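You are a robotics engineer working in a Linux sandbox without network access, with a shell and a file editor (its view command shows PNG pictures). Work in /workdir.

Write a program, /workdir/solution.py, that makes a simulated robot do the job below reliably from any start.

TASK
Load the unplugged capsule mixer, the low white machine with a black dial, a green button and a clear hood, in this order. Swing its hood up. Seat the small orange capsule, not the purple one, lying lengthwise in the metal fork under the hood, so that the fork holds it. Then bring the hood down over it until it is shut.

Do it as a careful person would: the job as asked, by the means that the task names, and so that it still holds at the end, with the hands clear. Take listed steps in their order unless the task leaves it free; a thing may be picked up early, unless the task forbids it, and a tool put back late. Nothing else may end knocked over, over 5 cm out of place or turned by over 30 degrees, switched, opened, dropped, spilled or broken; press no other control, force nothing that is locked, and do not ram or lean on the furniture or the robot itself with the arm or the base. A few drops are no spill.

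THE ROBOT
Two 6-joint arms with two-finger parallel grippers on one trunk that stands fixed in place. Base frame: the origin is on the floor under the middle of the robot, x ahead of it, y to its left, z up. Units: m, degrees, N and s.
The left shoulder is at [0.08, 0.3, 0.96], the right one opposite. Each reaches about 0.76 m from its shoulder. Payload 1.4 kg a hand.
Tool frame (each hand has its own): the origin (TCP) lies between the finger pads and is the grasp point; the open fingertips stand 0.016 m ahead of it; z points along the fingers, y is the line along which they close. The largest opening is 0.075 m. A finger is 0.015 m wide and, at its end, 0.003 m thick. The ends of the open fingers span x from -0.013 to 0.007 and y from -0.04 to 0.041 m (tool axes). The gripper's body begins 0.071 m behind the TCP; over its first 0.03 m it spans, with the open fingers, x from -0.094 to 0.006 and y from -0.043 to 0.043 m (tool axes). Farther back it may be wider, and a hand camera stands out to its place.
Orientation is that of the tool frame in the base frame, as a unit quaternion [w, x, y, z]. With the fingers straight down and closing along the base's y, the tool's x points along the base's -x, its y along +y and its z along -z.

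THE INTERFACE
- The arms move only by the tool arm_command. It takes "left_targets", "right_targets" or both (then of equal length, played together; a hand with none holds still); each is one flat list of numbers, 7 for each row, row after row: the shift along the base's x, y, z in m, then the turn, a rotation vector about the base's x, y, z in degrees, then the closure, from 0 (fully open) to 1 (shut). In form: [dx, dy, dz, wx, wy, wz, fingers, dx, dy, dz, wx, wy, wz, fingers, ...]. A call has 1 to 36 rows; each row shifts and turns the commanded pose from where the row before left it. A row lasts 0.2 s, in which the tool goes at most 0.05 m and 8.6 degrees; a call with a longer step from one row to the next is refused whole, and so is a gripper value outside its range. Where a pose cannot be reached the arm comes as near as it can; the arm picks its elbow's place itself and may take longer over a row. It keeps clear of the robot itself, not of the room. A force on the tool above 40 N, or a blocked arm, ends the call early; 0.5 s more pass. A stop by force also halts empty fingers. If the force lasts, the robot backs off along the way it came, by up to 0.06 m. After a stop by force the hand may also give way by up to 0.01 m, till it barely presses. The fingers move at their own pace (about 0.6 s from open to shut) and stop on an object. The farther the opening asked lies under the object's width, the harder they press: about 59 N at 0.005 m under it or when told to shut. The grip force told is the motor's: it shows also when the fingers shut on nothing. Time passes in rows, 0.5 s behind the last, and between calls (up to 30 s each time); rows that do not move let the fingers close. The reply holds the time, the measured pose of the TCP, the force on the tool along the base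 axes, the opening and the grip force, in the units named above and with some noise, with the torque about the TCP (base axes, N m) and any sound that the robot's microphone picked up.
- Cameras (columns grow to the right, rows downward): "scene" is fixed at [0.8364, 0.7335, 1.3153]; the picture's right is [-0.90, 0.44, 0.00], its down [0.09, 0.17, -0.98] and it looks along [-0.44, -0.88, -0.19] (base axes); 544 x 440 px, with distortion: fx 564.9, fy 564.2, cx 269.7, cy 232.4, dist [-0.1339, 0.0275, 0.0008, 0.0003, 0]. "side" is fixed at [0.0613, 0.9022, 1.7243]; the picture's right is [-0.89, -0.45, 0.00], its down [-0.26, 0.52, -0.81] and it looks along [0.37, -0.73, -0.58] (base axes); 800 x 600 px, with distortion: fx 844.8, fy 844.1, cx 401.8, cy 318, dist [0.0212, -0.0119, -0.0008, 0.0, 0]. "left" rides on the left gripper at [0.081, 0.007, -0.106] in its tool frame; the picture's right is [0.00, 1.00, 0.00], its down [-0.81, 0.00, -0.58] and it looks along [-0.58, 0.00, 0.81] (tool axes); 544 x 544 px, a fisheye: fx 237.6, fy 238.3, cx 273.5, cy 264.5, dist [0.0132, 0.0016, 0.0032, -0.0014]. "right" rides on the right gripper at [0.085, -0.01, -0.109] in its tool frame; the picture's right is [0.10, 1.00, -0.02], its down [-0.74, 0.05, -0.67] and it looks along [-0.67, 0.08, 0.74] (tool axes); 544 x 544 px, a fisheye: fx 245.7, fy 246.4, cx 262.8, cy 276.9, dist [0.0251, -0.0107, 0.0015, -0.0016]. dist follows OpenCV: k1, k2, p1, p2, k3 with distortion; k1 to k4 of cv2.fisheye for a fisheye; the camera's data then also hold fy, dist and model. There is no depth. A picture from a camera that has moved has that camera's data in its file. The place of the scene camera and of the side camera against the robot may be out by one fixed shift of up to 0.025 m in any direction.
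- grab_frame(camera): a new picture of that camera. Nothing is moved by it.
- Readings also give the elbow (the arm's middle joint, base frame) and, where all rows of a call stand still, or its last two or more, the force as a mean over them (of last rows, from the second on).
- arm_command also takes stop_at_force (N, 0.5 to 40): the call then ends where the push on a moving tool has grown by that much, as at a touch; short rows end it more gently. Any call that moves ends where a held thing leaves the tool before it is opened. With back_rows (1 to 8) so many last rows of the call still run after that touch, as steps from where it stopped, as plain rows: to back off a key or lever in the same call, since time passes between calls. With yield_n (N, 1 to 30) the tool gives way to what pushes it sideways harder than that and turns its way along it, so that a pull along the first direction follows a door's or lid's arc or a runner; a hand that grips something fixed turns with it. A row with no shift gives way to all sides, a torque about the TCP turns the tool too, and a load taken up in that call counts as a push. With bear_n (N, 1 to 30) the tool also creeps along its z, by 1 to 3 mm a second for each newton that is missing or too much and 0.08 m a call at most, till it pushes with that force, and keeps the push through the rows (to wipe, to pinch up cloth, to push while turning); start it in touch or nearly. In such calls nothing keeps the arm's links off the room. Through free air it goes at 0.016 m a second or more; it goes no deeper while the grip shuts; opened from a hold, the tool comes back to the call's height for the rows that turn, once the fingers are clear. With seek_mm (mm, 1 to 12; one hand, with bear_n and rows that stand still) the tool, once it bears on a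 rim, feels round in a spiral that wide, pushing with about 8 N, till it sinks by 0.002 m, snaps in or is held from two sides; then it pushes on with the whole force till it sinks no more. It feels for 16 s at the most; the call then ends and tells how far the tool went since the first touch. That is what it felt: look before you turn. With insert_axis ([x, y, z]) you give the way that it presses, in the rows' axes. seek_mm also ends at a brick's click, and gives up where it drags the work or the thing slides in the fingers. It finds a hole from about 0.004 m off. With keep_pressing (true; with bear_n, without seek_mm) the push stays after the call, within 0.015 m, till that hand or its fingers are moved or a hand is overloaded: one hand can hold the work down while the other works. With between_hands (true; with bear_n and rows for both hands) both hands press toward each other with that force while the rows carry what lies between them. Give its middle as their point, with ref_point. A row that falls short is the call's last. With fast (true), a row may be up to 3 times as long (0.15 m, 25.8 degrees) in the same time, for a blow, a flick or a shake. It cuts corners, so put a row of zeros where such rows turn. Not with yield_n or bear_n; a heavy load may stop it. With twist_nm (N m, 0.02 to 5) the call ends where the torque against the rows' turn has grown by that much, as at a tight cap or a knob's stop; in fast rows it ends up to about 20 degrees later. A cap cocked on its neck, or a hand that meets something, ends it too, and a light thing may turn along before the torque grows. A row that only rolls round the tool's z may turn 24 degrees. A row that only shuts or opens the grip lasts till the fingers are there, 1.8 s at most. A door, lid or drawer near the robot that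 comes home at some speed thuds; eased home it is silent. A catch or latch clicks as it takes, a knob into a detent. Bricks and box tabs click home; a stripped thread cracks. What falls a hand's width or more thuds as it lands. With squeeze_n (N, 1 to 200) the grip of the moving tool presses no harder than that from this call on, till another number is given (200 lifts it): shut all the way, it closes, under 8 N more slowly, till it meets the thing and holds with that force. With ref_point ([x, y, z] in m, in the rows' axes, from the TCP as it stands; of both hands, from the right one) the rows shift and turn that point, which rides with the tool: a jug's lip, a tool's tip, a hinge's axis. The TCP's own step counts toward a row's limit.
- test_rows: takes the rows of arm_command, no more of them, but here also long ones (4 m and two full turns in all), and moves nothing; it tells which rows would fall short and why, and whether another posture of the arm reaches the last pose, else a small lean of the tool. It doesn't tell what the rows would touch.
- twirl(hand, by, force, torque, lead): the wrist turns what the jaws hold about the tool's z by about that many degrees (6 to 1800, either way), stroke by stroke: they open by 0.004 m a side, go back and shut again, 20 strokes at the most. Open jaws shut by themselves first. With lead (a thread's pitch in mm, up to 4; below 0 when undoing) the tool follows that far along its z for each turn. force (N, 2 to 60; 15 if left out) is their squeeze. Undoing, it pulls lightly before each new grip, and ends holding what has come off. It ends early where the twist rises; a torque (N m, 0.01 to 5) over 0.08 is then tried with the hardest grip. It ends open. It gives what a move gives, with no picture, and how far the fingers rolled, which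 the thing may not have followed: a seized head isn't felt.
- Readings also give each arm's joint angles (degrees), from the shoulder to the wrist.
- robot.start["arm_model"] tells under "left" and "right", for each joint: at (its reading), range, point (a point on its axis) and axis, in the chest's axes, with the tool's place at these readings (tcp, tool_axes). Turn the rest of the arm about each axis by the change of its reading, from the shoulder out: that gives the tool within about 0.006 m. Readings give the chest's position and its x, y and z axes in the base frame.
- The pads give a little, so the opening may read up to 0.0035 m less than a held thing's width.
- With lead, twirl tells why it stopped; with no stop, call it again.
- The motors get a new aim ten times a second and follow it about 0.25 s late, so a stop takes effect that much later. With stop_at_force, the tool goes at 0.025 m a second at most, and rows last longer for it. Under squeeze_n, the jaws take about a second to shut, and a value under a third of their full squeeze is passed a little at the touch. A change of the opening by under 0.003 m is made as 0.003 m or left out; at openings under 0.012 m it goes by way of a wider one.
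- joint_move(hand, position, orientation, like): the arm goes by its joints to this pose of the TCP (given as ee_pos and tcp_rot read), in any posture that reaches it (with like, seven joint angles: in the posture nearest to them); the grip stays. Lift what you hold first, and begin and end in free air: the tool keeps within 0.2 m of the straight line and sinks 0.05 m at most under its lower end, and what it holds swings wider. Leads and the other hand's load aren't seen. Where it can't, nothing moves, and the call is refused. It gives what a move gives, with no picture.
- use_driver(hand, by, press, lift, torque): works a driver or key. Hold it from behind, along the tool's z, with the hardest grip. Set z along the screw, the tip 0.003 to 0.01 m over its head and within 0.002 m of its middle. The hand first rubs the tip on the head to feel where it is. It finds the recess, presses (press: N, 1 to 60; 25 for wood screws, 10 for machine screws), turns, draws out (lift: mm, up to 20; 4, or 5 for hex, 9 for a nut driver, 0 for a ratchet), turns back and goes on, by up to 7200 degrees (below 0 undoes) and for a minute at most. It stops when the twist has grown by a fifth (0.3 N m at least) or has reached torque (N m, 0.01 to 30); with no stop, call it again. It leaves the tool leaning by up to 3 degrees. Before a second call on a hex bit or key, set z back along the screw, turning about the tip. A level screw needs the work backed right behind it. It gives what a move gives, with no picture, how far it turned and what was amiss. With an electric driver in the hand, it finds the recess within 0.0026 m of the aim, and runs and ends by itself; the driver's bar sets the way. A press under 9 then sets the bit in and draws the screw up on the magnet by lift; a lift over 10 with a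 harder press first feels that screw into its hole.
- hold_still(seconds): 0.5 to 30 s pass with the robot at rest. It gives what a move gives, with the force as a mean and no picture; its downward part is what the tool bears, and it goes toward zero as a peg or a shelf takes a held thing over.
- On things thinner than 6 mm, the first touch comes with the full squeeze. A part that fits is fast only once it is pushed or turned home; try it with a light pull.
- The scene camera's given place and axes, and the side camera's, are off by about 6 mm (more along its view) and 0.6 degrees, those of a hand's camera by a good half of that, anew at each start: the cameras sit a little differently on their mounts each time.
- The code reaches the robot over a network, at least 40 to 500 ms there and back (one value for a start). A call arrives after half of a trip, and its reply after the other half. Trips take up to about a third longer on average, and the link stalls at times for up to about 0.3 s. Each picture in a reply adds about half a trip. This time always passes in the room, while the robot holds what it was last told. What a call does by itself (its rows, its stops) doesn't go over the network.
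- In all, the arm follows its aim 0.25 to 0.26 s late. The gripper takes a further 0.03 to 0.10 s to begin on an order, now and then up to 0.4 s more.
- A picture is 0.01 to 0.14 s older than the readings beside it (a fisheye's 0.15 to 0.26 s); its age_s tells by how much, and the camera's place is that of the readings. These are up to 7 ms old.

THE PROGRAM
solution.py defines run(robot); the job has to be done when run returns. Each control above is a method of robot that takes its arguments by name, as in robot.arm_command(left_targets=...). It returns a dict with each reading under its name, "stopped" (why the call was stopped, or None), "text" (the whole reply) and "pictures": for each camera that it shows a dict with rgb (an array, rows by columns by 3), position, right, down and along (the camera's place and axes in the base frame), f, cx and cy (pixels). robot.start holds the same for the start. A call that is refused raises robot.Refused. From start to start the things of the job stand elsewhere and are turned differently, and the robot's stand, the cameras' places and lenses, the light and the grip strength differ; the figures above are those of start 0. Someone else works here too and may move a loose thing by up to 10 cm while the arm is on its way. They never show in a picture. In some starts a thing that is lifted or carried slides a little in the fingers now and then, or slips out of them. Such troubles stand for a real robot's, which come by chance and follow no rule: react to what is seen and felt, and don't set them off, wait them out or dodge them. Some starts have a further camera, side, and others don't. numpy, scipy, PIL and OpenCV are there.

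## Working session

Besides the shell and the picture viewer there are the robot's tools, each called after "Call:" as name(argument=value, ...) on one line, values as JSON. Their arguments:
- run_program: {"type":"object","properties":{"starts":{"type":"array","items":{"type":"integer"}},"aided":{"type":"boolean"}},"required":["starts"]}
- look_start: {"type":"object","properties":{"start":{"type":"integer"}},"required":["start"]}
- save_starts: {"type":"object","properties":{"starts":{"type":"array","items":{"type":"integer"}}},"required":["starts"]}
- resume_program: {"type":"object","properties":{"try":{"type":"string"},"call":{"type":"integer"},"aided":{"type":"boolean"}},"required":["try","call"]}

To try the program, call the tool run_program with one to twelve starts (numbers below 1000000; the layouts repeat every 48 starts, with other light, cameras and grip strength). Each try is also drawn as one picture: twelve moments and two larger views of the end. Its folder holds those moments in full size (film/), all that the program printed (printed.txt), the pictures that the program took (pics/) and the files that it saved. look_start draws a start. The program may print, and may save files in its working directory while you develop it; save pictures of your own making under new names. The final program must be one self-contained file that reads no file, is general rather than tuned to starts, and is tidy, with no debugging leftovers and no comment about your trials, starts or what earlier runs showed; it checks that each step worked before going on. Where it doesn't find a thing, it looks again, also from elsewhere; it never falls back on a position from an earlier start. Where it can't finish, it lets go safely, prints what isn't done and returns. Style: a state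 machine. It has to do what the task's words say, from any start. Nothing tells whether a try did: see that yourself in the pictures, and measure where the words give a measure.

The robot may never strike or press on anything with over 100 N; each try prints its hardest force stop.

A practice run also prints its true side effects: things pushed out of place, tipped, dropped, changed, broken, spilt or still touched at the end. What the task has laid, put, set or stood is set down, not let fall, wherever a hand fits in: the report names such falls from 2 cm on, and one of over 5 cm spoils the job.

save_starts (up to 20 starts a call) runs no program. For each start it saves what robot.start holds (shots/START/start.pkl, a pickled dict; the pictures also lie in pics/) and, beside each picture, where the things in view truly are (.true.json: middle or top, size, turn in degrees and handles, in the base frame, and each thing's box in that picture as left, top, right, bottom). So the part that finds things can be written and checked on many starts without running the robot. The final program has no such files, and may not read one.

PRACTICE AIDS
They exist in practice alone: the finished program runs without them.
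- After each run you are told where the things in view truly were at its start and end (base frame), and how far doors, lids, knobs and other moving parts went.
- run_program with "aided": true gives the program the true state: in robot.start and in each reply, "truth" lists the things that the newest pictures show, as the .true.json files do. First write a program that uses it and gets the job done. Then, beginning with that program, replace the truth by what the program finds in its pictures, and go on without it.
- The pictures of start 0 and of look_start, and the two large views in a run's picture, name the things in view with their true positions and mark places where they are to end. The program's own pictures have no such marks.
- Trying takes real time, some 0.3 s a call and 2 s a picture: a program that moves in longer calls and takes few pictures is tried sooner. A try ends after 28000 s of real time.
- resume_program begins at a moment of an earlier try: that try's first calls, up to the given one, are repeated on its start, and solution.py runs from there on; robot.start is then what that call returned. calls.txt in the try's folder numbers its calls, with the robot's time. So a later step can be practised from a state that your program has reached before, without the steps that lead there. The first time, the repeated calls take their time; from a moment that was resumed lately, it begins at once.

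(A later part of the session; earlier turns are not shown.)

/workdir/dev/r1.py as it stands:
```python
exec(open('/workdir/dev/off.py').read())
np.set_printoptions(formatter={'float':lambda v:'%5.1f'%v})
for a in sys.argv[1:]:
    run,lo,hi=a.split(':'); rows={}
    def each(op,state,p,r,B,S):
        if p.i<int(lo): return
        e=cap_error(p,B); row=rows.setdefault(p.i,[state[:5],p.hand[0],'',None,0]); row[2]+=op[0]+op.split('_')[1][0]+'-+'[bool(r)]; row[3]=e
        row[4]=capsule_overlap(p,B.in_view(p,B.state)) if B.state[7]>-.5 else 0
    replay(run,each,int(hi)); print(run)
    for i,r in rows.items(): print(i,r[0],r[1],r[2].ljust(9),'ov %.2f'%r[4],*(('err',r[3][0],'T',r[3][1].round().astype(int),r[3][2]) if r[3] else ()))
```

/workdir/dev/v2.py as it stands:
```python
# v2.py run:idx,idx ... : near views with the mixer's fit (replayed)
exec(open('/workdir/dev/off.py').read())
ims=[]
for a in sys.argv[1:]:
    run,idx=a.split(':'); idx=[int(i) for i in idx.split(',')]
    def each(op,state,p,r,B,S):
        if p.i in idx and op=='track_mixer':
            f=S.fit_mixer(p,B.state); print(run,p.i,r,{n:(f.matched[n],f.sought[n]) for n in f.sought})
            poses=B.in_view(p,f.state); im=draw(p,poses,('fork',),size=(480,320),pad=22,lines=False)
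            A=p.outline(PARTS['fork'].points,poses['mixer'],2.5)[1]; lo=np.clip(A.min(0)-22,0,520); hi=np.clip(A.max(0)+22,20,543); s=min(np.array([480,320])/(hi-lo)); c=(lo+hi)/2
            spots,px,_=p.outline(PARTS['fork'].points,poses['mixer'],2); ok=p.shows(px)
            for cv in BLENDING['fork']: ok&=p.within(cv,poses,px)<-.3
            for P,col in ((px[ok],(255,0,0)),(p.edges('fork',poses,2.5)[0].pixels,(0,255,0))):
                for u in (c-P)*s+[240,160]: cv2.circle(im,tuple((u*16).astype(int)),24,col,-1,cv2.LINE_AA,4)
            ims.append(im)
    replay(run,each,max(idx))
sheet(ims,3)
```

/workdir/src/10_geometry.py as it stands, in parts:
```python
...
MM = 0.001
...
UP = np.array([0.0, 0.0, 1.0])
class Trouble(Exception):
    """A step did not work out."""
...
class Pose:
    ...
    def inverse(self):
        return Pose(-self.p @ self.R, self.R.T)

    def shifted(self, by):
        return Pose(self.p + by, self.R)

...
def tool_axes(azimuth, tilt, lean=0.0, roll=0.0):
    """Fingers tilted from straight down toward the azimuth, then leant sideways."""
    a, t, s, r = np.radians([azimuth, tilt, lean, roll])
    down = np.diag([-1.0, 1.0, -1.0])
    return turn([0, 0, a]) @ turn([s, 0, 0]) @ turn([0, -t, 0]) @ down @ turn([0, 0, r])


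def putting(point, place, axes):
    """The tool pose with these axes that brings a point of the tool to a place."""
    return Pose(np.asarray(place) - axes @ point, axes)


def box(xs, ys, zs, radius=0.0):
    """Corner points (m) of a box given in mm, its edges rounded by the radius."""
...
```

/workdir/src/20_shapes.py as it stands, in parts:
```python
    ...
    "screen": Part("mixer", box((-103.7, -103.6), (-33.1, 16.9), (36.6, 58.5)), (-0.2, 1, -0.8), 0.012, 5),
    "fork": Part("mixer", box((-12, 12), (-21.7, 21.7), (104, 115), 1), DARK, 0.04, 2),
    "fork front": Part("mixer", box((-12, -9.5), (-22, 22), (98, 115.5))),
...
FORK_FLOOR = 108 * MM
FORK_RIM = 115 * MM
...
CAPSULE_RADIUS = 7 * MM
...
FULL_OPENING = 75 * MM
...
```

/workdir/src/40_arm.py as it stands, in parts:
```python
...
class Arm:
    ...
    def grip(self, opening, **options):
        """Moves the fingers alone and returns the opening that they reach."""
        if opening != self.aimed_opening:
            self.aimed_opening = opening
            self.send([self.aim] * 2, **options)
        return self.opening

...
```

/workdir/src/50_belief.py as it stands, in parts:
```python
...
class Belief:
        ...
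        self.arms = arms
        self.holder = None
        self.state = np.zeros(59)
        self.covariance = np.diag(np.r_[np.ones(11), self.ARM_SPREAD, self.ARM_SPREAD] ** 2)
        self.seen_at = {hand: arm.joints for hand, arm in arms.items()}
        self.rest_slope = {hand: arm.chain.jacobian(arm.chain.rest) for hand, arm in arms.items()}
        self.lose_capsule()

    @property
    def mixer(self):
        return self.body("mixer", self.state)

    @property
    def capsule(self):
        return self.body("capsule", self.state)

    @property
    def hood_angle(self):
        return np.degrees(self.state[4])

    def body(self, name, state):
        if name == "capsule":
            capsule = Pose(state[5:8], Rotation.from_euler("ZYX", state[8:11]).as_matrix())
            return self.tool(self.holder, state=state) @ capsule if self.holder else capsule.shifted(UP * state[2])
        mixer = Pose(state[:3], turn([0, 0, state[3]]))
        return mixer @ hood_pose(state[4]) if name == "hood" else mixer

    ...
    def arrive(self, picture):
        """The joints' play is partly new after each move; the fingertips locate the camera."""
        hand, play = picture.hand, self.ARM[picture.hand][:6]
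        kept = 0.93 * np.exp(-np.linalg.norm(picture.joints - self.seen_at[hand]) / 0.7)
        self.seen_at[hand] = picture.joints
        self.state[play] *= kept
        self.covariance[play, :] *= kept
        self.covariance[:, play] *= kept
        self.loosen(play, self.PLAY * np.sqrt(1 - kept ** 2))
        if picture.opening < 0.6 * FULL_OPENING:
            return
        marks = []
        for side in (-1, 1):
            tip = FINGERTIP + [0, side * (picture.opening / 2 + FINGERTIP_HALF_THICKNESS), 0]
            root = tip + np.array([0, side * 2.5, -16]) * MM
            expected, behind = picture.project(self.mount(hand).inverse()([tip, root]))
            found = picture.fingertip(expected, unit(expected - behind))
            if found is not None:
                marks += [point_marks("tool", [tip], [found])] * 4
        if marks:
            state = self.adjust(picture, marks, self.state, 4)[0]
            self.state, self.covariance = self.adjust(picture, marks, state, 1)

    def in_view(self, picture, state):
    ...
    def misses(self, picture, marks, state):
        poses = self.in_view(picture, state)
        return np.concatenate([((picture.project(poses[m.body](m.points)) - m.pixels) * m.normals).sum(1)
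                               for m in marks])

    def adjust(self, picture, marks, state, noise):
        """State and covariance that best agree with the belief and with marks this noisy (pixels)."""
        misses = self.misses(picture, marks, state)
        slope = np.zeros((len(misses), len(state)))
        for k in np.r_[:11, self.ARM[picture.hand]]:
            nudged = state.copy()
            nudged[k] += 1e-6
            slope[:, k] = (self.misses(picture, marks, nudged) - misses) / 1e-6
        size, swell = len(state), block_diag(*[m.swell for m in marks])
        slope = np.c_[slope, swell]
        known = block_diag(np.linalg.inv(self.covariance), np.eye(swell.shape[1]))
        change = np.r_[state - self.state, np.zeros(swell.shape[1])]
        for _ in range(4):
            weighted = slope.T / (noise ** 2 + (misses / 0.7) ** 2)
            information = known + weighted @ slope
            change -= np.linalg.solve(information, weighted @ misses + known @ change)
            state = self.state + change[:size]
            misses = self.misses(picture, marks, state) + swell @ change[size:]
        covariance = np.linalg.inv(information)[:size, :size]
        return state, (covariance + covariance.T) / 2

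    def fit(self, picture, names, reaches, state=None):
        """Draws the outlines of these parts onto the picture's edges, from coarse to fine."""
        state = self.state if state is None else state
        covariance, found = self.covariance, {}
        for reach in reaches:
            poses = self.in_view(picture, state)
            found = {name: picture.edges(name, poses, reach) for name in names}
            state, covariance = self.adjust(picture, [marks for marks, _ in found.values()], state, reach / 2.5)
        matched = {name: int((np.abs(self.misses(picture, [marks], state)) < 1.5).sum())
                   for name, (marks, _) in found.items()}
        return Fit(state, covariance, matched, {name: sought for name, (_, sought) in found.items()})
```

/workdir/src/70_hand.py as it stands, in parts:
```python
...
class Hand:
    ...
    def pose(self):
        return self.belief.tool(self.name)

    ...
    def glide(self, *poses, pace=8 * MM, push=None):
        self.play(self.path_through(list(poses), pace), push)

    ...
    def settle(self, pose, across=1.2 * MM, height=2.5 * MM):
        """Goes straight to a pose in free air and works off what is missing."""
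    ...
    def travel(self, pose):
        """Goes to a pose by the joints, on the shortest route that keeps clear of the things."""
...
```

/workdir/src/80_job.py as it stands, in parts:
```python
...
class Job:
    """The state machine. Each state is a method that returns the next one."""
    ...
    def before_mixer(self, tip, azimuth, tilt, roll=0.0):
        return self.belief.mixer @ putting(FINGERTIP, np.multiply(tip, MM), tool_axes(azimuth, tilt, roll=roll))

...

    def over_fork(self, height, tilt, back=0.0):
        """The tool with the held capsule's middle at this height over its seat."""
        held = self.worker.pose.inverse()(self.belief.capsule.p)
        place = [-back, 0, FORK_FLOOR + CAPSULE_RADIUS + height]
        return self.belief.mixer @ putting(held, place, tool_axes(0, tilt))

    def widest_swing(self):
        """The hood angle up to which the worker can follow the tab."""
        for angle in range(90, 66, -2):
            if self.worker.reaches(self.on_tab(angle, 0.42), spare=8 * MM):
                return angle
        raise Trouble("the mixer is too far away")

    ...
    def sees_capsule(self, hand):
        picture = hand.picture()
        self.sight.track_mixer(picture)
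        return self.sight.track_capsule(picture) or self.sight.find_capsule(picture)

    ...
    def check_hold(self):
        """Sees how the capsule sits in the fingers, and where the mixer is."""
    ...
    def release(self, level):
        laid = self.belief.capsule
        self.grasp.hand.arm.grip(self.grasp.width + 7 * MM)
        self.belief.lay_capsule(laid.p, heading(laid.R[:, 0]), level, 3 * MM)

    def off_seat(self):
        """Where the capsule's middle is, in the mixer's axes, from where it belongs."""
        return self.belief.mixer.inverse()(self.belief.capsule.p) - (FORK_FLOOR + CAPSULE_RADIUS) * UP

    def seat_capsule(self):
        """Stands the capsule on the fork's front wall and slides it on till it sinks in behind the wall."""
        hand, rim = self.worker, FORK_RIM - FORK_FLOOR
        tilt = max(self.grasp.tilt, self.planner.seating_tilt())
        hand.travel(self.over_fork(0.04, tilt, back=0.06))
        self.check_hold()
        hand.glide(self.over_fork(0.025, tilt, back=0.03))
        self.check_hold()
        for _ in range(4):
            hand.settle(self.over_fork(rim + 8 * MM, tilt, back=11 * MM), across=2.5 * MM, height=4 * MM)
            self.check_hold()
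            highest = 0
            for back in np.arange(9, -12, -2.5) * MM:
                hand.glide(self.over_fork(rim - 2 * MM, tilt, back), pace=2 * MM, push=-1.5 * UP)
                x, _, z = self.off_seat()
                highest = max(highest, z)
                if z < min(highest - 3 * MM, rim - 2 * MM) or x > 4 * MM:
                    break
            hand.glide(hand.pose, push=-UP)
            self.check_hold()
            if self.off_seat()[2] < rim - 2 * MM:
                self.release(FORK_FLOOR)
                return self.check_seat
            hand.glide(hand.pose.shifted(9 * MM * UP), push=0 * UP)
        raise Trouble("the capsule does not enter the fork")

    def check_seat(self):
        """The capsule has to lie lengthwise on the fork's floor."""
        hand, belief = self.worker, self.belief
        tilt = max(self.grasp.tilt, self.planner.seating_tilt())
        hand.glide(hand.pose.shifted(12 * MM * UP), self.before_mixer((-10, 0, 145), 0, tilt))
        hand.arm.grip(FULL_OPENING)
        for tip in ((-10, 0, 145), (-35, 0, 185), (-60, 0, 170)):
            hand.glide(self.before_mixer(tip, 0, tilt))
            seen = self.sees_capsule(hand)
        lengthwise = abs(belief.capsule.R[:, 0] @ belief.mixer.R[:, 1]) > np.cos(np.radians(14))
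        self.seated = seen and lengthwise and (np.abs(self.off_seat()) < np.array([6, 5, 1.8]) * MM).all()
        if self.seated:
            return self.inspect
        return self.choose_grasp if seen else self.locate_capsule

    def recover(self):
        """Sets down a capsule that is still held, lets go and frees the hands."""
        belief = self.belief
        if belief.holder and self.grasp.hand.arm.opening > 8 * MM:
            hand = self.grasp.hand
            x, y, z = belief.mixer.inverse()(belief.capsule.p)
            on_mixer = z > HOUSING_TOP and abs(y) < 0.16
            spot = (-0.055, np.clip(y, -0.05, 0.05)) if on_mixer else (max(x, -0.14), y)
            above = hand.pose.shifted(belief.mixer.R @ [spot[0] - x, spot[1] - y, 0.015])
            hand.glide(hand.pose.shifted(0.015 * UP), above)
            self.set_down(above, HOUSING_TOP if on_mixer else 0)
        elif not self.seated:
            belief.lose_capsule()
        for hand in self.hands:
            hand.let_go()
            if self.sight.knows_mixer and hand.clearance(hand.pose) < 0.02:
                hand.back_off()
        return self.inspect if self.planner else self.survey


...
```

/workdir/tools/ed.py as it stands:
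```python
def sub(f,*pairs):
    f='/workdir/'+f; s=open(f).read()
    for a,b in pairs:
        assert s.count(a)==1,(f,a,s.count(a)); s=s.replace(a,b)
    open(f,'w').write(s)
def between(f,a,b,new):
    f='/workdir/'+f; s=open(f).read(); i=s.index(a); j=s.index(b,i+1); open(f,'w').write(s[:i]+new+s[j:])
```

View /workdir/pics/m.png

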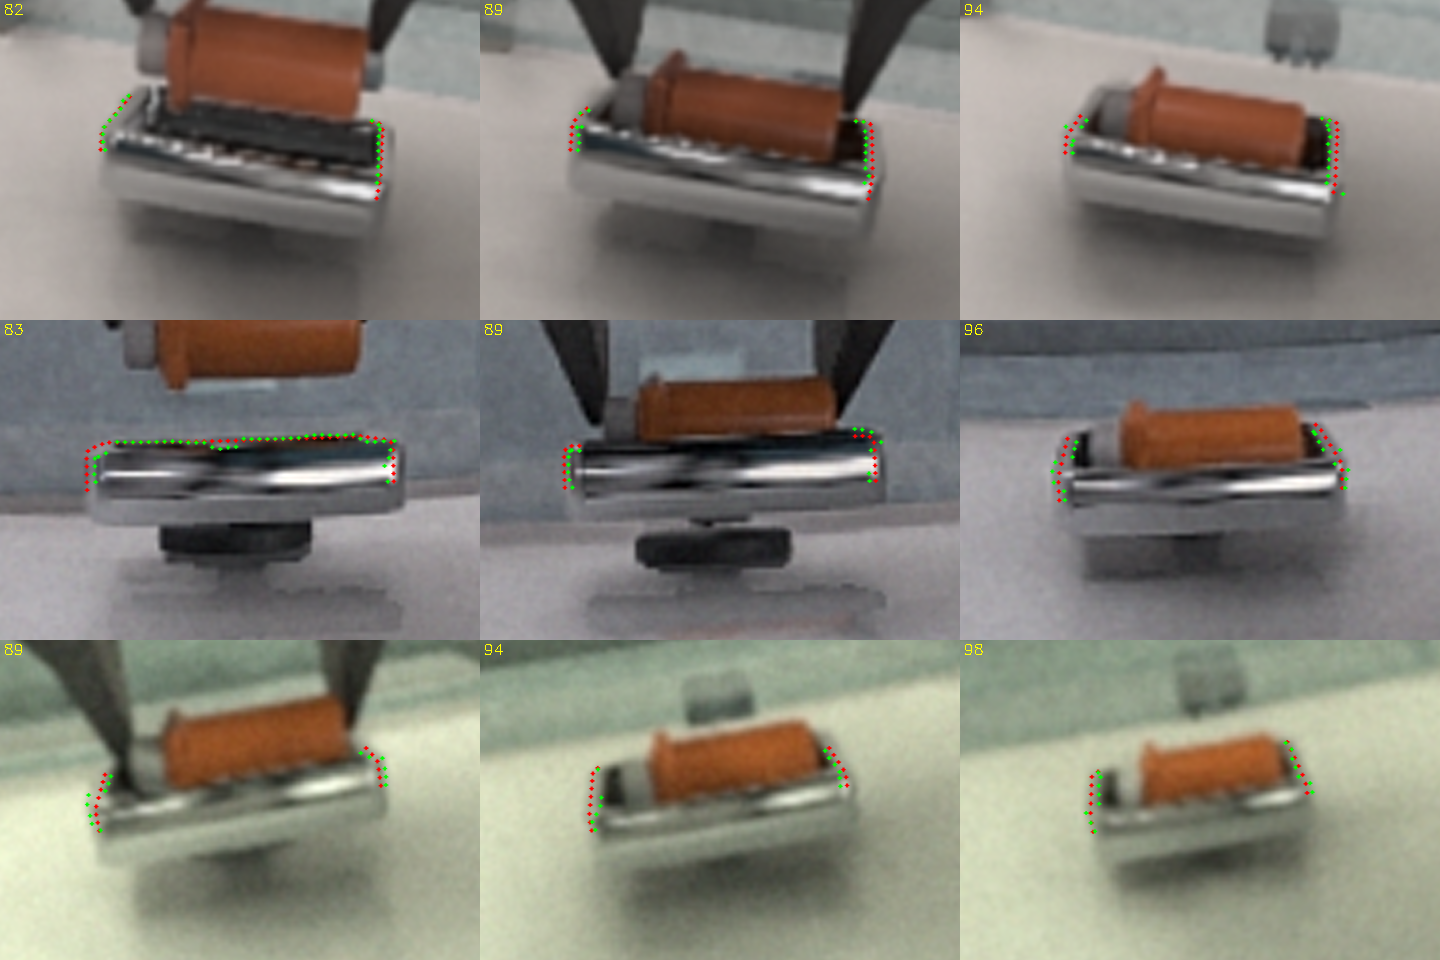

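```bash
cd /workdir && python3 - <<'E'
import sys; sys.path.insert(0,'tools')
from ed import *
sub('src/20_shapes.py',('box((-12, 12), (-21.7, 21.7), (104, 115), 1)','box((-12, 12), (-21, 21), (104, 115), 1)'))
sub('src/50_belief.py',
('''            self.state, self.covariance = self.adjust(picture, marks, state, 1)
''','''            self.state, self.covariance, _ = self.adjust(picture, marks, state, 1)
'''),
('''"""State and covariance that best agree with the belief and with marks this noisy (pixels)."""''','''"""The state that best agrees with the belief and with marks this noisy (pixels),
        its covariance, and by how much it misses the marks."""'''),
('return state, (covariance + covariance.T) / 2','return state, (covariance + covariance.T) / 2, np.split(misses, np.cumsum([len(m.points) for m in marks]))'),
('''        covariance, found = self.covariance, {}
''','''        covariance, found, misses = self.covariance, {}, []
'''),
('''            state, covariance = self.adjust(picture, [marks for marks, _ in found.values()], state, reach / 2.5)
        matched = {name: int((np.abs(self.misses(picture, [marks], state)) < 1.5).sum())
                   for name, (marks, _) in found.items()}
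''','''            state, covariance, misses = self.adjust(picture, [marks for marks, _ in found.values()], state, reach / 2.5)
        matched = {name: int((np.abs(miss) < 1.3).sum()) for name, miss in zip(names, misses)}
'''))
between('src/80_job.py','    def seat_capsule(self):','    def recover(self):','''    def seat_capsule(self):
        """Brings the capsule before the fork and lets go once it has sunk in."""
        hand = self.worker
        for height, back, go in ((0.033, 0.06, hand.travel), (0.018, 0.03, hand.glide)):
            go(self.over_rim(height, back))
            self.check_hold()
        for start in (9, 13, 7):
            hand.settle(self.over_rim(8 * MM, (start + 2) * MM), across=2.5 * MM, height=4 * MM)
            self.check_hold()
            if self.slide_in(start * MM):
                hand.glide(hand.pose, push=-UP)
                self.release(FORK_FLOOR)
                hand.glide(hand.pose.shifted(12 * MM * UP), self.before_mixer((-10, 0, 145), 0, self.seating_tilt))
                return self.check_seat
            hand.glide(hand.pose.shifted(9 * MM * UP), push=0 * UP)
        raise Trouble("the capsule does not enter the fork")

    def slide_in(self, start):
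        """Stands the capsule on the fork's front wall and slides it on. Tells whether it sank in behind the wall."""
        sunk = False
        for back in np.arange(start, -14 * MM, -2.5 * MM):
            self.worker.glide(self.over_rim(-2 * MM, back), pace=2 * MM, push=-1.5 * UP)
            self.check_hold()
            was_sunk, sunk = sunk, self.off_seat()[2] < (4.2 if back > -5 * MM else 5.4) * MM
            if was_sunk and sunk:
                return True
        return False

    def check_seat(self):
        """The capsule has to lie lengthwise on the fork's floor."""
        hand, belief = self.worker, self.belief
        hand.arm.grip(FULL_OPENING)
        for tip in ((-60, 0, 170), (-40, 0, 185), (-85, 0, 175)):
            hand.travel(self.before_mixer(tip, 0, self.seating_tilt))
            seen = self.sees_capsule(hand)
            axis = belief.mixer.R.T @ belief.capsule.R[:, 0]
            self.seated = seen and (np.abs(np.r_[self.off_seat() / MM, axis]) < [9, 5.5, 2.2, 0.26, 2, 0.12]).all()
            if self.seated:
                return self.inspect
        return self.choose_grasp if seen else self.locate_capsule

''')
between('src/80_job.py','    def over_fork(self','    def widest_swing','''    @property
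    def seating_tilt(self):
        return max(self.grasp.tilt, self.planner.seating_tilt())

    def over_rim(self, height, back):
        """The tool with the held capsule so high over the fork's rim and so far before its middle."""
        held = self.worker.pose.inverse()(self.belief.capsule.p)
        place = [-back, 0, FORK_RIM + CAPSULE_RADIUS + height]
        return self.belief.mixer @ putting(held, place, tool_axes(0, self.seating_tilt))

''')
E
cat > dev/e12.py <<'E'

Job.MOST_TROUBLES=3; Job.MOST_STATES=45
E
tools/mk.sh dev/e12.py;  OMP_NUM_THREADS=1 python3 dev/v2.py 013_start13:82,89,94 013_start41:83,89,96 013_start5:89,94,98 | cut -c1-150;  OMP_NUM_THREADS=1 python3 dev/r1.py 013_start0:80:105 013_start5:80:99 013_start13:80:99 013_start41:80:99
```

```text
013_start13 82 True {'tab': (0, 0), 'shell': (39, 39), 'fork': (15, 21)}
013_start13 89 True {'tab': (0, 0), 'shell': (35, 38), 'fork': (16, 19)}
013_start13 94 True {'tab': (10, 32), 'shell': (45, 46), 'fork': (15, 16)}
013_start41 83 True {'tab': (9, 28), 'shell': (51, 61), 'button': (0, 0), 'dial': (0, 0), 'panel': (41, 60), 'screen': (0, 0), 'fork': (40, 49)}
013_start41 89 False {'tab': (4, 18), 'shell': (47, 47), 'button': (0, 0), 'dial': (0, 0), 'panel': (49, 66), 'screen': (12, 15), 'fork': (8, 15)}
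013_start41 96 True {'tab': (61, 61), 'shell': (57, 67), 'button': (0, 0), 'dial': (0, 0), 'panel': (38, 40), 'screen': (0, 0), 'fork': (10, 14)}
013_start5 89 True {'tab': (0, 0), 'shell': (32, 33), 'button': (19, 19), 'dial': (0, 0), 'panel': (23, 69), 'screen': (43, 57), 'fork': (7, 12)}
013_start5 94 True {'tab': (16, 37), 'shell': (33, 43), 'button': (17, 17), 'dial': (0, 0), 'panel': (42, 63), 'screen': (24, 38), 'fork': (14, 14)}
013_start5 98 True {'tab': (46, 46), 'shell': (40, 48), 'button': (40, 40), 'dial': (39, 44), 'panel': (56, 96), 'screen': (30, 36), 'fork': (11, 12)}
013_start0
80 pick_ l tc+tm+    ov 0.92 err [ -1.6   0.3  -0.5  -1.5] T [ -93 -171   33] 0
82 seat_ l tc+tm+    ov 0.90 err [  0.2   1.7  -0.7  -1.7] T [-58  -4 159] 7
84 seat_ l tc+tm+    ov 0.92 err [  0.7   1.1  -0.3  -2.3] T [-31  -2 143] 7
86 seat_ l tc+tm-    ov 0.89 err [  3.5  -0.1   1.3  -2.8] T [-14   1 128] 6
95 seat_ l tc+tm+    ov 0.90 err [  6.4   0.8   0.3  -4.2] T [ -3   1 119] 5
100 check l tm+tc+    ov 0.81 err [  2.6   0.4   0.5  -3.5] T [ -2   2 115] 0
102 check l tm+tc+    ov 0.87 err [  1.5   0.4   0.7  -3.3] T [ -2   2 115] 0
104 check l tm+tc+    ov 0.77 err [  1.7   0.4   0.3  -2.9] T [ -2   2 115] 0
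013_start5
81 seat_ l tc+tm+    ov 0.91 err [ -1.2   0.3   0.1  -3.0] T [-29  -3 141] 6
83 seat_ l tc+tm+    ov 0.88 err [ -0.4   0.6  -0.1  -3.1] T [-12   1 129] 5
89 seat_ l tc+tm+    ov 0.82 err [ -1.1   0.6   0.0  -3.7] T [ -3  -2 117] 5
94 check l tm+tc+    ov 0.75 err [ -2.6   0.0   0.8  -3.1] T [ -2  -1 115] 0
96 check l tm+tc+    ov 0.73 err [ -1.9   0.2   0.6  -3.0] T [ -2  -1 115] 0
98 check l tm+tc+    ov 0.72 err [ -2.0   0.2   0.7  -2.6] T [ -2  -1 115] 0
013_start13
80 seat_ r tc+tm+    ov 0.88 err [ -0.7  -0.4  -0.4  -0.7] T [-30   1 138] 9
82 seat_ r tc+tm+    ov 0.89 err [ -0.1  -0.2   1.1  -0.7] T [-11   1 129] 9
89 seat_ r tc+tm+    ov 0.84 err [  0.1  -0.2   0.2  -1.4] T [ -1   2 116] 5
94 check r tm+tc+    ov 0.82 err [  0.0   0.4   0.6  -3.8] T [ -2   1 115] 0
96 check r tm+tc+    ov 0.84 err [ -0.1   0.4   0.8  -3.6] T [ -2   1 115] 0
98 check r tm+tc+    ov 0.80 err [ -0.1   0.5   0.7  -3.5] T [ -2   1 115] 0
013_start41
81 seat_ l tc+tm+    ov 0.89 err [  0.1   0.5   0.3  -3.2] T [-30   1 138] 15
83 seat_ l tc+tm+    ov 0.89 err [  0.7   0.1   0.4  -3.2] T [-11   0 131] 15
89 seat_ l tc+tm-    ov 0.82 err [ -0.2  -0.0  -0.3  -4.5] T [ -3   1 117] 14
94 check l tm+tc+    ov 0.78 err [ -1.8  -0.0   0.5  -3.4] T [ -3   1 115] 0
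96 check l tm+tc+    ov 0.78 err [ -0.1  -0.1   0.4  -3.3] T [ -3   1 115] 0
98 check l tm+tc+    ov 0.76 err [ -0.1  -0.1   0.4  -3.4] T [ -3   1 115] 0
```

Call:
run_program(starts=[7,9,17,18,33,43,44,21], aided=true)

```text
start 7: the program ran to its end; ended at 237 s after 146 calls; force stops 0; side effects: none; picture: runs/014_start7/film.png
truly, at the start (base frame, m): mixer hood middle [0.65, 0.034, 0.988], turned to -0.0 degrees (shut 0.0, open 100.0); cement capsule middle [0.487, -0.073, 0.862], turned 138.0 degrees; mixer fork inside top [0.649, 0.034, 0.962], turned -97.0 degrees; cement capsule middle [0.481, -0.269, 0.862], turned -97.0 degrees; mixer time dial middle [0.544, 0.099, 0.901], turned to 0.0 degrees (shut 0.0, open 140.0); brace top drawer middle [0.642, -0.353, 0.721], slid to -0.0 (shut 0.0, open 0.36); mixer start button middle [0.538, -0.013, 0.901], slid to -0.0 (shut 0.0, open 0.003); dappen dish middle [0.707, -0.397, 0.869], turned -97.0 degrees; capsule mixer middle [0.648, 0.034, 0.905], turned -97.0 degrees; composite syringe middle [0.763, 0.304, 0.863], turned -97.0 degrees; root canal top drawer middle [0.711, 0.207, 0.721], slid to 0.0 (shut 0.0, open 0.36); mixer fork middle [0.652, 0.033, 0.963], slid to 0.0 (shut -0.005, open 0.005); brace third drawer middle [0.642, -0.353, 0.583], slid to 0.0 (shut 0.0, open 0.36); rinse cup middle [0.768, -0.475, 0.896], turned -97.0 degrees; composite test block middle [0.806, -0.328, 0.863], turned -92.0 degrees; composite test block middle [0.818, -0.229, 0.863], turned -92.0 degrees
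truly, at the end (base frame, m): mixer hood middle [0.744, 0.022, 1.031], turned to 81.1 degrees (shut 0.0, open 100.0); cement capsule middle [0.506, -0.018, 0.862], turned 131.0 degrees; mixer fork inside top [0.649, 0.034, 0.962], turned -97.0 degrees; cement capsule middle [0.481, -0.269, 0.862], turned -97.0 degrees; mixer time dial middle [0.544, 0.099, 0.901], turned to 0.0 degrees (shut 0.0, open 140.0); mixer start button middle [0.538, -0.013, 0.901], slid to -0.0 (shut 0.0, open 0.003); mixer fork middle [0.652, 0.033, 0.963], slid to -0.0 (shut -0.005, open 0.005); dappen dish middle [0.707, -0.397, 0.869], turned -97.0 degrees; capsule mixer middle [0.648, 0.034, 0.905], turned -97.0 degrees
truly, parts that move: mixer hood turns from 0 (shut) to 100 (open) degrees: -0 at the start, -0 to 81.4 on the way, 81.1 at the end; mixer time dial turns from 0 (shut) to 140 (open) degrees: 0 at the start, 0 to 0 on the way, 0 at the end; brace top drawer slides from 0 (shut) to 360 (open) mm: -0 at the start, -0 to -0 on the way, -0 at the end; mixer start button slides from 0 (shut) to 3 (open) mm: -0 at the start, -0 to -0 on the way, -0 at the end; root canal top drawer slides from 0 (shut) to 360 (open) mm: 0 at the start, 0 to 0 on the way, 0 at the end; mixer fork slides from -5 (shut) to 5 (open) mm: 0 at the start, 0 to 0 on the way, -0 at the end; brace third drawer slides from 0 (shut) to 360 (open) mm: 0 at the start, 0 to 0 on the way, 0 at the end; spore incubator power switch turns from -25 (shut) to 25 (open) degrees: -25 at the start, -25 to -25 on the way, -25 at the end
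relay_capsule: there is no free place to lay the capsule
relay_capsule: there is no free place to lay the capsule
relay_capsule: there is no free place to lay the capsule
relay_capsule: there is no free place to lay the capsule
Not done: seat the capsule, shut the hood.

start 9: the program ran to its end; ended at 123 s after 64 calls; force stops 0; side effects: none; picture: runs/014_start9/film.png
truly, at the start (base frame, m): mixer hood middle [0.634, 0.133, 0.983], turned to -0.0 degrees (shut 0.0, open 100.0); cement capsule middle [0.71, -0.113, 0.858], turned -84.0 degrees; mixer fork inside top [0.633, 0.133, 0.958], turned -89.0 degrees; mixer time dial middle [0.52, 0.183, 0.897], turned to 0.0 degrees (shut 0.0, open 140.0); cement capsule middle [0.627, -0.187, 0.858], turned -89.0 degrees; mixer start button middle [0.53, 0.071, 0.896], slid to -0.0 (shut 0.0, open 0.003); capsule mixer middle [0.632, 0.133, 0.901], turned -89.0 degrees; mixer fork middle [0.637, 0.133, 0.958], slid to 0.0 (shut -0.005, open 0.005); root canal top drawer middle [0.671, 0.314, 0.716], slid to 0.0 (shut 0.0, open 0.36); composite syringe middle [0.708, 0.416, 0.858], turned -89.0 degrees; brace top drawer middle [0.68, -0.251, 0.716], slid to -0.0 (shut 0.0, open 0.36); dappen dish middle [0.75, -0.285, 0.865], turned -89.0 degrees; root canal third drawer middle [0.671, 0.314, 0.578], slid to 0.0 (shut 0.0, open 0.36); brace third drawer middle [0.68, -0.251, 0.578], slid to 0.0 (shut 0.0, open 0.36); capsule mixer cord middle [0.799, 0.152, 0.874]; control vial middle [0.819, 0.366, 0.88], turned -89.0 degrees
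truly, at the end (base frame, m): mixer hood middle [0.739, 0.135, 1.022], turned to 89.4 degrees (shut 0.0, open 100.0); cement capsule middle [0.71, -0.113, 0.858], turned -84.0 degrees; mixer fork inside top [0.633, 0.133, 0.958], turned -89.0 degrees; mixer time dial middle [0.52, 0.183, 0.897], turned to 0.0 degrees (shut 0.0, open 140.0); mixer fork middle [0.637, 0.133, 0.958], slid to -0.0 (shut -0.005, open 0.005); mixer start button middle [0.53, 0.071, 0.897], slid to -0.0 (shut 0.0, open 0.003); cement capsule middle [0.627, -0.187, 0.858], turned -89.0 degrees; capsule mixer middle [0.632, 0.133, 0.901], turned -89.0 degrees; composite syringe middle [0.708, 0.416, 0.858], turned -89.0 degrees; dappen dish middle [0.75, -0.285, 0.865], turned -89.0 degrees
truly, parts that move: mixer hood turns from 0 (shut) to 100 (open) degrees: -0 at the start, -0 to 89.5 on the way, 89.4 at the end; mixer time dial turns from 0 (shut) to 140 (open) degrees: 0 at the start, 0 to 0 on the way, 0 at the end; mixer start button slides from 0 (shut) to 3 (open) mm: -0 at the start, -0 to -0 on the way, -0 at the end; mixer fork slides from -5 (shut) to 5 (open) mm: 0 at the start, 0 to 0 on the way, -0 at the end; root canal top drawer slides from 0 (shut) to 360 (open) mm: 0 at the start, 0 to 0 on the way, 0 at the end; brace top drawer slides from 0 (shut) to 360 (open) mm: -0 at the start, -0 to -0 on the way, -0 at the end; root canal third drawer slides from 0 (shut) to 360 (open) mm: 0 at the start, 0 to 0 on the way, 0 at the end; brace third drawer slides from 0 (shut) to 360 (open) mm: 0 at the start, 0 to 0 on the way, 0 at the end
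choose_grasp: no hand gets at the capsule
choose_grasp: no hand gets at the capsule
choose_grasp: no hand gets at the capsule
choose_grasp: no hand gets at the capsule
Not done: seat the capsule, shut the hood.

start 17: the program ran to its end; ended at 270 s after 140 calls; force stops 0; side effects: none; picture: runs/014_start17/film.png
truly, at the start (base frame, m): mixer hood middle [0.608, 0.2, 0.987], turned to -0.0 degrees (shut 0.0, open 100.0); cement capsule middle [0.648, -0.012, 0.861], turned -39.0 degrees; mixer fork inside top [0.607, 0.2, 0.961], turned -86.0 degrees; mixer time dial middle [0.492, 0.245, 0.9], turned to 0.0 degrees (shut 0.0, open 140.0); mixer start button middle [0.507, 0.134, 0.9], slid to -0.0 (shut 0.0, open 0.003); capsule mixer middle [0.606, 0.2, 0.904], turned -86.0 degrees; mixer fork middle [0.611, 0.201, 0.962], slid to 0.0 (shut -0.005, open 0.005); root canal top drawer middle [0.636, 0.383, 0.72], slid to 0.0 (shut 0.0, open 0.36); composite syringe middle [0.669, 0.487, 0.862], turned -86.0 degrees; brace top drawer middle [0.672, -0.181, 0.72], slid to -0.0 (shut 0.0, open 0.36); dappen dish middle [0.743, -0.212, 0.868], turned -86.0 degrees; cement capsule middle [0.706, -0.115, 0.861], turned -86.0 degrees; capsule mixer cord middle [0.777, 0.242, 0.878]; root canal third drawer middle [0.636, 0.383, 0.582], slid to 0.0 (shut 0.0, open 0.36); control vial middle [0.782, 0.442, 0.882], turned -86.0 degrees; rinse cup middle [0.804, -0.388, 0.895], turned -86.0 degrees
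truly, at the end (base frame, m): mixer hood middle [0.604, 0.201, 0.987], turned to -0.0 degrees (shut 0.0, open 100.0); cement capsule middle [0.605, 0.2, 0.969], turned -86.0 degrees; mixer fork inside top [0.603, 0.201, 0.961], turned -86.0 degrees; mixer time dial middle [0.488, 0.245, 0.9], turned to 0.0 degrees (shut 0.0, open 140.0); mixer fork middle [0.606, 0.201, 0.962], slid to 0.0 (shut -0.005, open 0.005); mixer start button middle [0.503, 0.134, 0.9], slid to -0.0 (shut 0.0, open 0.003); capsule mixer middle [0.602, 0.201, 0.904], turned -86.0 degrees; composite syringe middle [0.669, 0.487, 0.862], turned -86.0 degrees
truly, parts that move: mixer hood turns from 0 (shut) to 100 (open) degrees: -0 at the start, -0 to 90.6 on the way, -0 at the end; mixer time dial turns from 0 (shut) to 140 (open) degrees: 0 at the start, 0 to 0 on the way, 0 at the end; mixer start button slides from 0 (shut) to 3 (open) mm: -0 at the start, -0 to -0 on the way, -0 at the end; mixer fork slides from -5 (shut) to 5 (open) mm: 0 at the start, -0.2 to 0.1 on the way, 0 at the end; root canal top drawer slides from 0 (shut) to 360 (open) mm: 0 at the start, 0 to 0 on the way, 0 at the end; brace top drawer slides from 0 (shut) to 360 (open) mm: -0 at the start, -0 to -0 on the way, -0 at the end; root canal third drawer slides from 0 (shut) to 360 (open) mm: 0 at the start, 0 to 0 on the way, 0 at the end; brace third drawer slides from 0 (shut) to 360 (open) mm: 0 at the start, 0 to 0 on the way, 0 at the end
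The capsule is seated and the hood is shut.

start 18: the program ran to its end; ended at 110 s after 63 calls; force stops 0; side effects: none; picture: runs/014_start18/film.png
truly, at the start (base frame, m): mixer hood middle [0.639, 0.169, 0.984], turned to -0.0 degrees (shut 0.0, open 100.0); cement capsule middle [0.693, -0.073, 0.858], turned -24.0 degrees; mixer fork inside top [0.639, 0.169, 0.958], turned -85.0 degrees; mixer time dial middle [0.522, 0.212, 0.897], turned to 0.0 degrees (shut 0.0, open 140.0); mixer start button middle [0.54, 0.101, 0.897], slid to -0.0 (shut 0.0, open 0.003); capsule mixer middle [0.638, 0.169, 0.901], turned -85.0 degrees; mixer fork middle [0.642, 0.169, 0.959], slid to 0.0 (shut -0.005, open 0.005); root canal top drawer middle [0.664, 0.352, 0.717], slid to 0.0 (shut 0.0, open 0.36); composite syringe middle [0.695, 0.457, 0.859], turned -85.0 degrees; brace top drawer middle [0.711, -0.211, 0.717], slid to -0.0 (shut 0.0, open 0.36); dappen dish middle [0.783, -0.24, 0.865], turned -85.0 degrees; root canal third drawer middle [0.664, 0.352, 0.578], slid to 0.0 (shut 0.0, open 0.36); capsule mixer cord middle [0.806, 0.196, 0.875]; control vial middle [0.809, 0.414, 0.881], turned -85.0 degrees; cement capsule middle [0.811, -0.138, 0.858], turned -85.0 degrees; brace third drawer middle [0.711, -0.211, 0.578], slid to 0.0 (shut 0.0, open 0.36)
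truly, at the end (base frame, m): mixer hood middle [0.744, 0.178, 1.023], turned to 88.9 degrees (shut 0.0, open 100.0); cement capsule middle [0.693, -0.073, 0.858], turned -24.0 degrees; mixer fork inside top [0.639, 0.169, 0.958], turned -85.0 degrees; mixer time dial middle [0.523, 0.212, 0.897], turned to 0.0 degrees (shut 0.0, open 140.0); mixer fork middle [0.642, 0.17, 0.959], slid to -0.0 (shut -0.005, open 0.005); mixer start button middle [0.54, 0.101, 0.897], slid to -0.0 (shut 0.0, open 0.003); capsule mixer middle [0.638, 0.169, 0.901], turned -85.0 degrees; composite syringe middle [0.695, 0.457, 0.859], turned -85.0 degrees
truly, parts that move: mixer hood turns from 0 (shut) to 100 (open) degrees: -0 at the start, -0 to 89.2 on the way, 88.9 at the end; mixer time dial turns from 0 (shut) to 140 (open) degrees: 0 at the start, 0 to 0 on the way, 0 at the end; mixer start button slides from 0 (shut) to 3 (open) mm: -0 at the start, -0 to -0 on the way, -0 at the end; mixer fork slides from -5 (shut) to 5 (open) mm: 0 at the start, 0 to 0 on the way, -0 at the end; root canal top drawer slides from 0 (shut) to 360 (open) mm: 0 at the start, 0 to 0 on the way, 0 at the end; brace top drawer slides from 0 (shut) to 360 (open) mm: -0 at the start, -0 to -0 on the way, -0 at the end; root canal third drawer slides from 0 (shut) to 360 (open) mm: 0 at the start, 0 to 0 on the way, 0 at the end; brace third drawer slides from 0 (shut) to 360 (open) mm: 0 at the start, 0 to 0 on the way, 0 at the end
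choose_grasp: no hand gets at the capsule
choose_grasp: no hand gets at the capsule
choose_grasp: no hand gets at the capsule
choose_grasp: no hand gets at the capsule
Not done: seat the capsule, shut the hood.

start 33: the program ran to its end; ended at 198 s after 129 calls; force stops 0; side effects: none; picture: runs/014_start33/film.png
truly, at the start (base frame, m): mixer hood middle [0.518, -0.341, 0.995], turned to -0.0 degrees (shut 0.0, open 100.0); cement capsule middle [0.427, -0.527, 0.869], turned -18.0 degrees; mixer fork inside top [0.517, -0.34, 0.969], turned -133.0 degrees; dappen dish middle [0.313, -0.723, 0.876], turned -133.0 degrees; cement capsule middle [0.361, -0.553, 0.869], turned -133.0 degrees; brace top drawer middle [0.286, -0.65, 0.728], slid to -0.0 (shut 0.0, open 0.36); rinse cup middle [0.317, -0.822, 0.903], turned -133.0 degrees; composite test block middle [0.433, -0.725, 0.87], turned -128.0 degrees; rinse cup middle [0.227, -0.889, 0.903], turned -133.0 degrees; composite test block middle [0.501, -0.652, 0.87], turned -128.0 degrees; brace third drawer middle [0.286, -0.65, 0.59], slid to 0.0 (shut 0.0, open 0.36); mixer start button middle [0.4, -0.314, 0.908], slid to -0.0 (shut 0.0, open 0.003); curing light button middle [0.533, -0.811, 0.888], slid to -0.0 (shut 0.0, open 0.003); curing light middle [0.538, -0.805, 0.881], turned -130.0 degrees; capsule mixer middle [0.517, -0.339, 0.912], turned -133.0 degrees; mixer fork middle [0.52, -0.342, 0.97], slid to 0.0 (shut -0.005, open 0.005)
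truly, at the end (base frame, m): mixer hood middle [0.518, -0.341, 0.995], turned to -0.0 degrees (shut 0.0, open 100.0); cement capsule middle [0.519, -0.341, 0.977], turned -132.0 degrees; mixer fork inside top [0.518, -0.34, 0.969], turned -133.0 degrees; mixer fork middle [0.52, -0.342, 0.97], slid to 0.0 (shut -0.005, open 0.005); mixer start button middle [0.401, -0.313, 0.908], slid to -0.0 (shut 0.0, open 0.003); mixer time dial middle [0.471, -0.226, 0.908], turned to 0.0 degrees (shut 0.0, open 140.0); capsule mixer middle [0.517, -0.339, 0.912], turned -133.0 degrees; cement capsule middle [0.361, -0.553, 0.869], turned -133.0 degrees; capsule mixer cord middle [0.669, -0.441, 0.885]
truly, parts that move: mixer hood turns from 0 (shut) to 100 (open) degrees: -0 at the start, -0 to 90.2 on the way, -0 at the end; brace top drawer slides from 0 (shut) to 360 (open) mm: -0 at the start, -0 to -0 on the way, -0 at the end; brace third drawer slides from 0 (shut) to 360 (open) mm: 0 at the start, 0 to 0 on the way, 0 at the end; mixer start button slides from 0 (shut) to 3 (open) mm: -0 at the start, -0 to -0 on the way, -0 at the end; curing light button slides from 0 (shut) to 3 (open) mm: -0 at the start, -0 to -0 on the way, -0 at the end; mixer fork slides from -5 (shut) to 5 (open) mm: 0 at the start, -0.4 to 0 on the way, 0 at the end; mixer time dial turns from 0 (shut) to 140 (open) degrees: 0 at the start, 0 to 0 on the way, 0 at the end; root canal top drawer slides from 0 (shut) to 360 (open) mm: 0 at the start, 0 to 0 on the way, 0 at the end
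The capsule is seated and the hood is shut.

start 43: the program ran to its end; ended at 245 s after 174 calls; force stops 0; side effects: none; picture: runs/014_start43/film.png
truly, at the start (base frame, m): mixer hood middle [0.659, 0.034, 0.99], turned to -0.0 degrees (shut 0.0, open 100.0); cement capsule middle [0.587, -0.216, 0.864], turned 105.0 degrees; mixer fork inside top [0.658, 0.034, 0.964], turned -94.0 degrees; cement capsule middle [0.574, -0.281, 0.864], turned -94.0 degrees; mixer time dial middle [0.55, 0.094, 0.903], turned to 0.0 degrees (shut 0.0, open 140.0); brace top drawer middle [0.67, -0.353, 0.723], slid to -0.0 (shut 0.0, open 0.36); mixer start button middle [0.55, -0.018, 0.903], slid to -0.0 (shut 0.0, open 0.003); dappen dish middle [0.736, -0.393, 0.871], turned -94.0 degrees; composite syringe middle [0.759, 0.309, 0.864], turned -94.0 degrees; root canal top drawer middle [0.712, 0.211, 0.723], slid to 0.0 (shut 0.0, open 0.36); capsule mixer middle [0.657, 0.034, 0.907], turned -94.0 degrees; mixer fork middle [0.661, 0.034, 0.964], slid to 0.0 (shut -0.005, open 0.005); brace third drawer middle [0.67, -0.353, 0.584], slid to 0.0 (shut 0.0, open 0.36); composite test block middle [0.832, -0.32, 0.865], turned -89.0 degrees; rinse cup middle [0.801, -0.468, 0.897], turned -94.0 degrees; root canal third drawer middle [0.712, 0.211, 0.584], slid to 0.0 (shut 0.0, open 0.36)
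truly, at the end (base frame, m): mixer hood middle [0.659, 0.034, 0.99], turned to -0.0 degrees (shut 0.0, open 100.0); cement capsule middle [0.657, 0.035, 0.972], turned 84.0 degrees; mixer fork inside top [0.658, 0.034, 0.964], turned -94.0 degrees; cement capsule middle [0.574, -0.281, 0.864], turned -94.0 degrees; mixer time dial middle [0.55, 0.094, 0.903], turned to 0.0 degrees (shut 0.0, open 140.0); mixer start button middle [0.55, -0.018, 0.903], slid to -0.0 (shut 0.0, open 0.003); mixer fork middle [0.661, 0.034, 0.964], slid to 0.0 (shut -0.005, open 0.005); capsule mixer middle [0.657, 0.034, 0.907], turned -94.0 degrees; dappen dish middle [0.736, -0.393, 0.871], turned -94.0 degrees
truly, parts that move: mixer hood turns from 0 (shut) to 100 (open) degrees: -0 at the start, -0 to 76.3 on the way, -0 at the end; mixer time dial turns from 0 (shut) to 140 (open) degrees: 0 at the start, 0 to 0 on the way, 0 at the end; brace top drawer slides from 0 (shut) to 360 (open) mm: -0 at the start, -0 to -0 on the way, -0 at the end; mixer start button slides from 0 (shut) to 3 (open) mm: -0 at the start, -0 to -0 on the way, -0 at the end; root canal top drawer slides from 0 (shut) to 360 (open) mm: 0 at the start, 0 to 0 on the way, 0 at the end; mixer fork slides from -5 (shut) to 5 (open) mm: 0 at the start, -0.1 to 0.3 on the way, 0 at the end; brace third drawer slides from 0 (shut) to 360 (open) mm: 0 at the start, 0 to 0 on the way, 0 at the end; root canal third drawer slides from 0 (shut) to 360 (open) mm: 0 at the start, 0 to 0 on the way, 0 at the end
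The capsule is seated and the hood is shut.

start 44: the program ran to its end; ended at 120 s after 71 calls; force stops 0; side effects: none; picture: runs/014_start44/film.png
truly, at the start (base frame, m): mixer hood middle [0.664, 0.079, 0.998], turned to -0.0 degrees (shut 0.0, open 100.0); cement capsule middle [0.644, -0.139, 0.872], turned 76.0 degrees; mixer fork inside top [0.664, 0.079, 0.972], turned -97.0 degrees; mixer time dial middle [0.558, 0.144, 0.911], turned to 0.0 degrees (shut 0.0, open 140.0); cement capsule middle [0.648, -0.303, 0.872], turned -97.0 degrees; brace top drawer middle [0.658, -0.308, 0.731], slid to -0.0 (shut 0.0, open 0.36); mixer start button middle [0.553, 0.032, 0.911], slid to -0.0 (shut 0.0, open 0.003); dappen dish middle [0.723, -0.351, 0.879], turned -97.0 degrees; capsule mixer middle [0.663, 0.079, 0.916], turned -97.0 degrees; mixer fork middle [0.667, 0.079, 0.973], slid to 0.0 (shut -0.005, open 0.005); root canal top drawer middle [0.725, 0.253, 0.731], slid to 0.0 (shut 0.0, open 0.36); composite syringe middle [0.776, 0.35, 0.873], turned -97.0 degrees; brace third drawer middle [0.658, -0.308, 0.593], slid to 0.0 (shut 0.0, open 0.36); rinse cup middle [0.785, -0.429, 0.906], turned -97.0 degrees; composite test block middle [0.822, -0.282, 0.873], turned -92.0 degrees; rinse cup middle [0.752, -0.536, 0.906], turned -97.0 degrees
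truly, at the end (base frame, m): mixer hood middle [0.763, 0.067, 1.039], turned to 84.8 degrees (shut 0.0, open 100.0); cement capsule middle [0.739, -0.126, 0.872], turned 87.0 degrees; mixer fork inside top [0.664, 0.079, 0.972], turned -97.0 degrees; mixer time dial middle [0.558, 0.144, 0.911], turned to 0.0 degrees (shut 0.0, open 140.0); cement capsule middle [0.648, -0.303, 0.872], turned -97.0 degrees; mixer start button middle [0.553, 0.032, 0.911], slid to -0.0 (shut 0.0, open 0.003); mixer fork middle [0.667, 0.079, 0.973], slid to 0.0 (shut -0.005, open 0.005); capsule mixer middle [0.663, 0.079, 0.916], turned -97.0 degrees; dappen dish middle [0.723, -0.351, 0.879], turned -97.0 degrees
truly, parts that move: mixer hood turns from 0 (shut) to 100 (open) degrees: -0 at the start, -0 to 85 on the way, 84.8 at the end; mixer time dial turns from 0 (shut) to 140 (open) degrees: 0 at the start, 0 to 0 on the way, 0 at the end; brace top drawer slides from 0 (shut) to 360 (open) mm: -0 at the start, -0 to -0 on the way, -0 at the end; mixer start button slides from 0 (shut) to 3 (open) mm: -0 at the start, -0 to -0 on the way, -0 at the end; mixer fork slides from -5 (shut) to 5 (open) mm: 0 at the start, 0 to 0 on the way, 0 at the end; root canal top drawer slides from 0 (shut) to 360 (open) mm: 0 at the start, 0 to 0 on the way, 0 at the end; brace third drawer slides from 0 (shut) to 360 (open) mm: 0 at the start, 0 to 0 on the way, 0 at the end; spore incubator power switch turns from -25 (shut) to 25 (open) degrees: -25 at the start, -25 to -25 on the way, -25 at the end
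choose_grasp: no hand gets at the capsule
choose_grasp: no hand gets at the capsule
choose_grasp: no hand gets at the capsule
choose_grasp: no hand gets at the capsule
Not done: seat the capsule, shut the hood.

start 21: the program ran to its end; ended at 207 s after 138 calls; force stops 0; side effects: none; picture: runs/014_start21/film.png
truly, at the start (base frame, m): mixer hood middle [0.613, 0.147, 0.997], turned to -0.0 degrees (shut 0.0, open 100.0); cement capsule middle [0.49, -0.036, 0.872], turned -30.0 degrees; mixer fork inside top [0.612, 0.147, 0.972], turned -91.0 degrees; mixer time dial middle [0.5, 0.2, 0.911], turned to 0.0 degrees (shut 0.0, open 140.0); cement capsule middle [0.578, -0.173, 0.872], turned -91.0 degrees; mixer start button middle [0.507, 0.088, 0.91], slid to -0.0 (shut 0.0, open 0.003); capsule mixer middle [0.611, 0.147, 0.915], turned -91.0 degrees; mixer fork middle [0.615, 0.147, 0.972], slid to 0.0 (shut -0.005, open 0.005); brace top drawer middle [0.648, -0.239, 0.73], slid to -0.0 (shut 0.0, open 0.36); root canal top drawer middle [0.654, 0.326, 0.73], slid to 0.0 (shut 0.0, open 0.36); dappen dish middle [0.717, -0.274, 0.879], turned -91.0 degrees; composite syringe middle [0.695, 0.428, 0.872], turned -91.0 degrees; brace third drawer middle [0.648, -0.239, 0.592], slid to 0.0 (shut 0.0, open 0.36); root canal third drawer middle [0.654, 0.326, 0.592], slid to 0.0 (shut 0.0, open 0.36); rinse cup middle [0.787, -0.345, 0.905], turned -91.0 degrees; rinse cup middle [0.766, -0.455, 0.905], turned -91.0 degrees
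truly, at the end (base frame, m): mixer hood middle [0.613, 0.147, 0.997], turned to -0.0 degrees (shut 0.0, open 100.0); cement capsule middle [0.611, 0.147, 0.979], turned -91.0 degrees; mixer fork inside top [0.612, 0.147, 0.972], turned -91.0 degrees; mixer time dial middle [0.5, 0.2, 0.911], turned to 0.0 degrees (shut 0.0, open 140.0); mixer fork middle [0.615, 0.147, 0.972], slid to 0.0 (shut -0.005, open 0.005); mixer start button middle [0.507, 0.088, 0.911], slid to -0.0 (shut 0.0, open 0.003); cement capsule middle [0.578, -0.173, 0.872], turned -91.0 degrees; capsule mixer middle [0.611, 0.147, 0.915], turned -91.0 degrees; dappen dish middle [0.717, -0.274, 0.879], turned -91.0 degrees; composite syringe middle [0.695, 0.428, 0.872], turned -91.0 degrees
truly, parts that move: mixer hood turns from 0 (shut) to 100 (open) degrees: -0 at the start, -0 to 90.6 on the way, -0 at the end; mixer time dial turns from 0 (shut) to 140 (open) degrees: 0 at the start, 0 to 0 on the way, 0 at the end; mixer start button slides from 0 (shut) to 3 (open) mm: -0 at the start, -0 to -0 on the way, -0 at the end; mixer fork slides from -5 (shut) to 5 (open) mm: 0 at the start, -0.3 to 0.2 on the way, 0 at the end; brace top drawer slides from 0 (shut) to 360 (open) mm: -0 at the start, -0 to -0 on the way, -0 at the end; root canal top drawer slides from 0 (shut) to 360 (open) mm: 0 at the start, 0 to 0 on the way, 0 at the end; brace third drawer slides from 0 (shut) to 360 (open) mm: 0 at the start, 0 to 0 on the way, 0 at the end; root canal third drawer slides from 0 (shut) to 360 (open) mm: 0 at the start, 0 to 0 on the way, 0 at the end
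The capsule is seated and the hood is shut.
```

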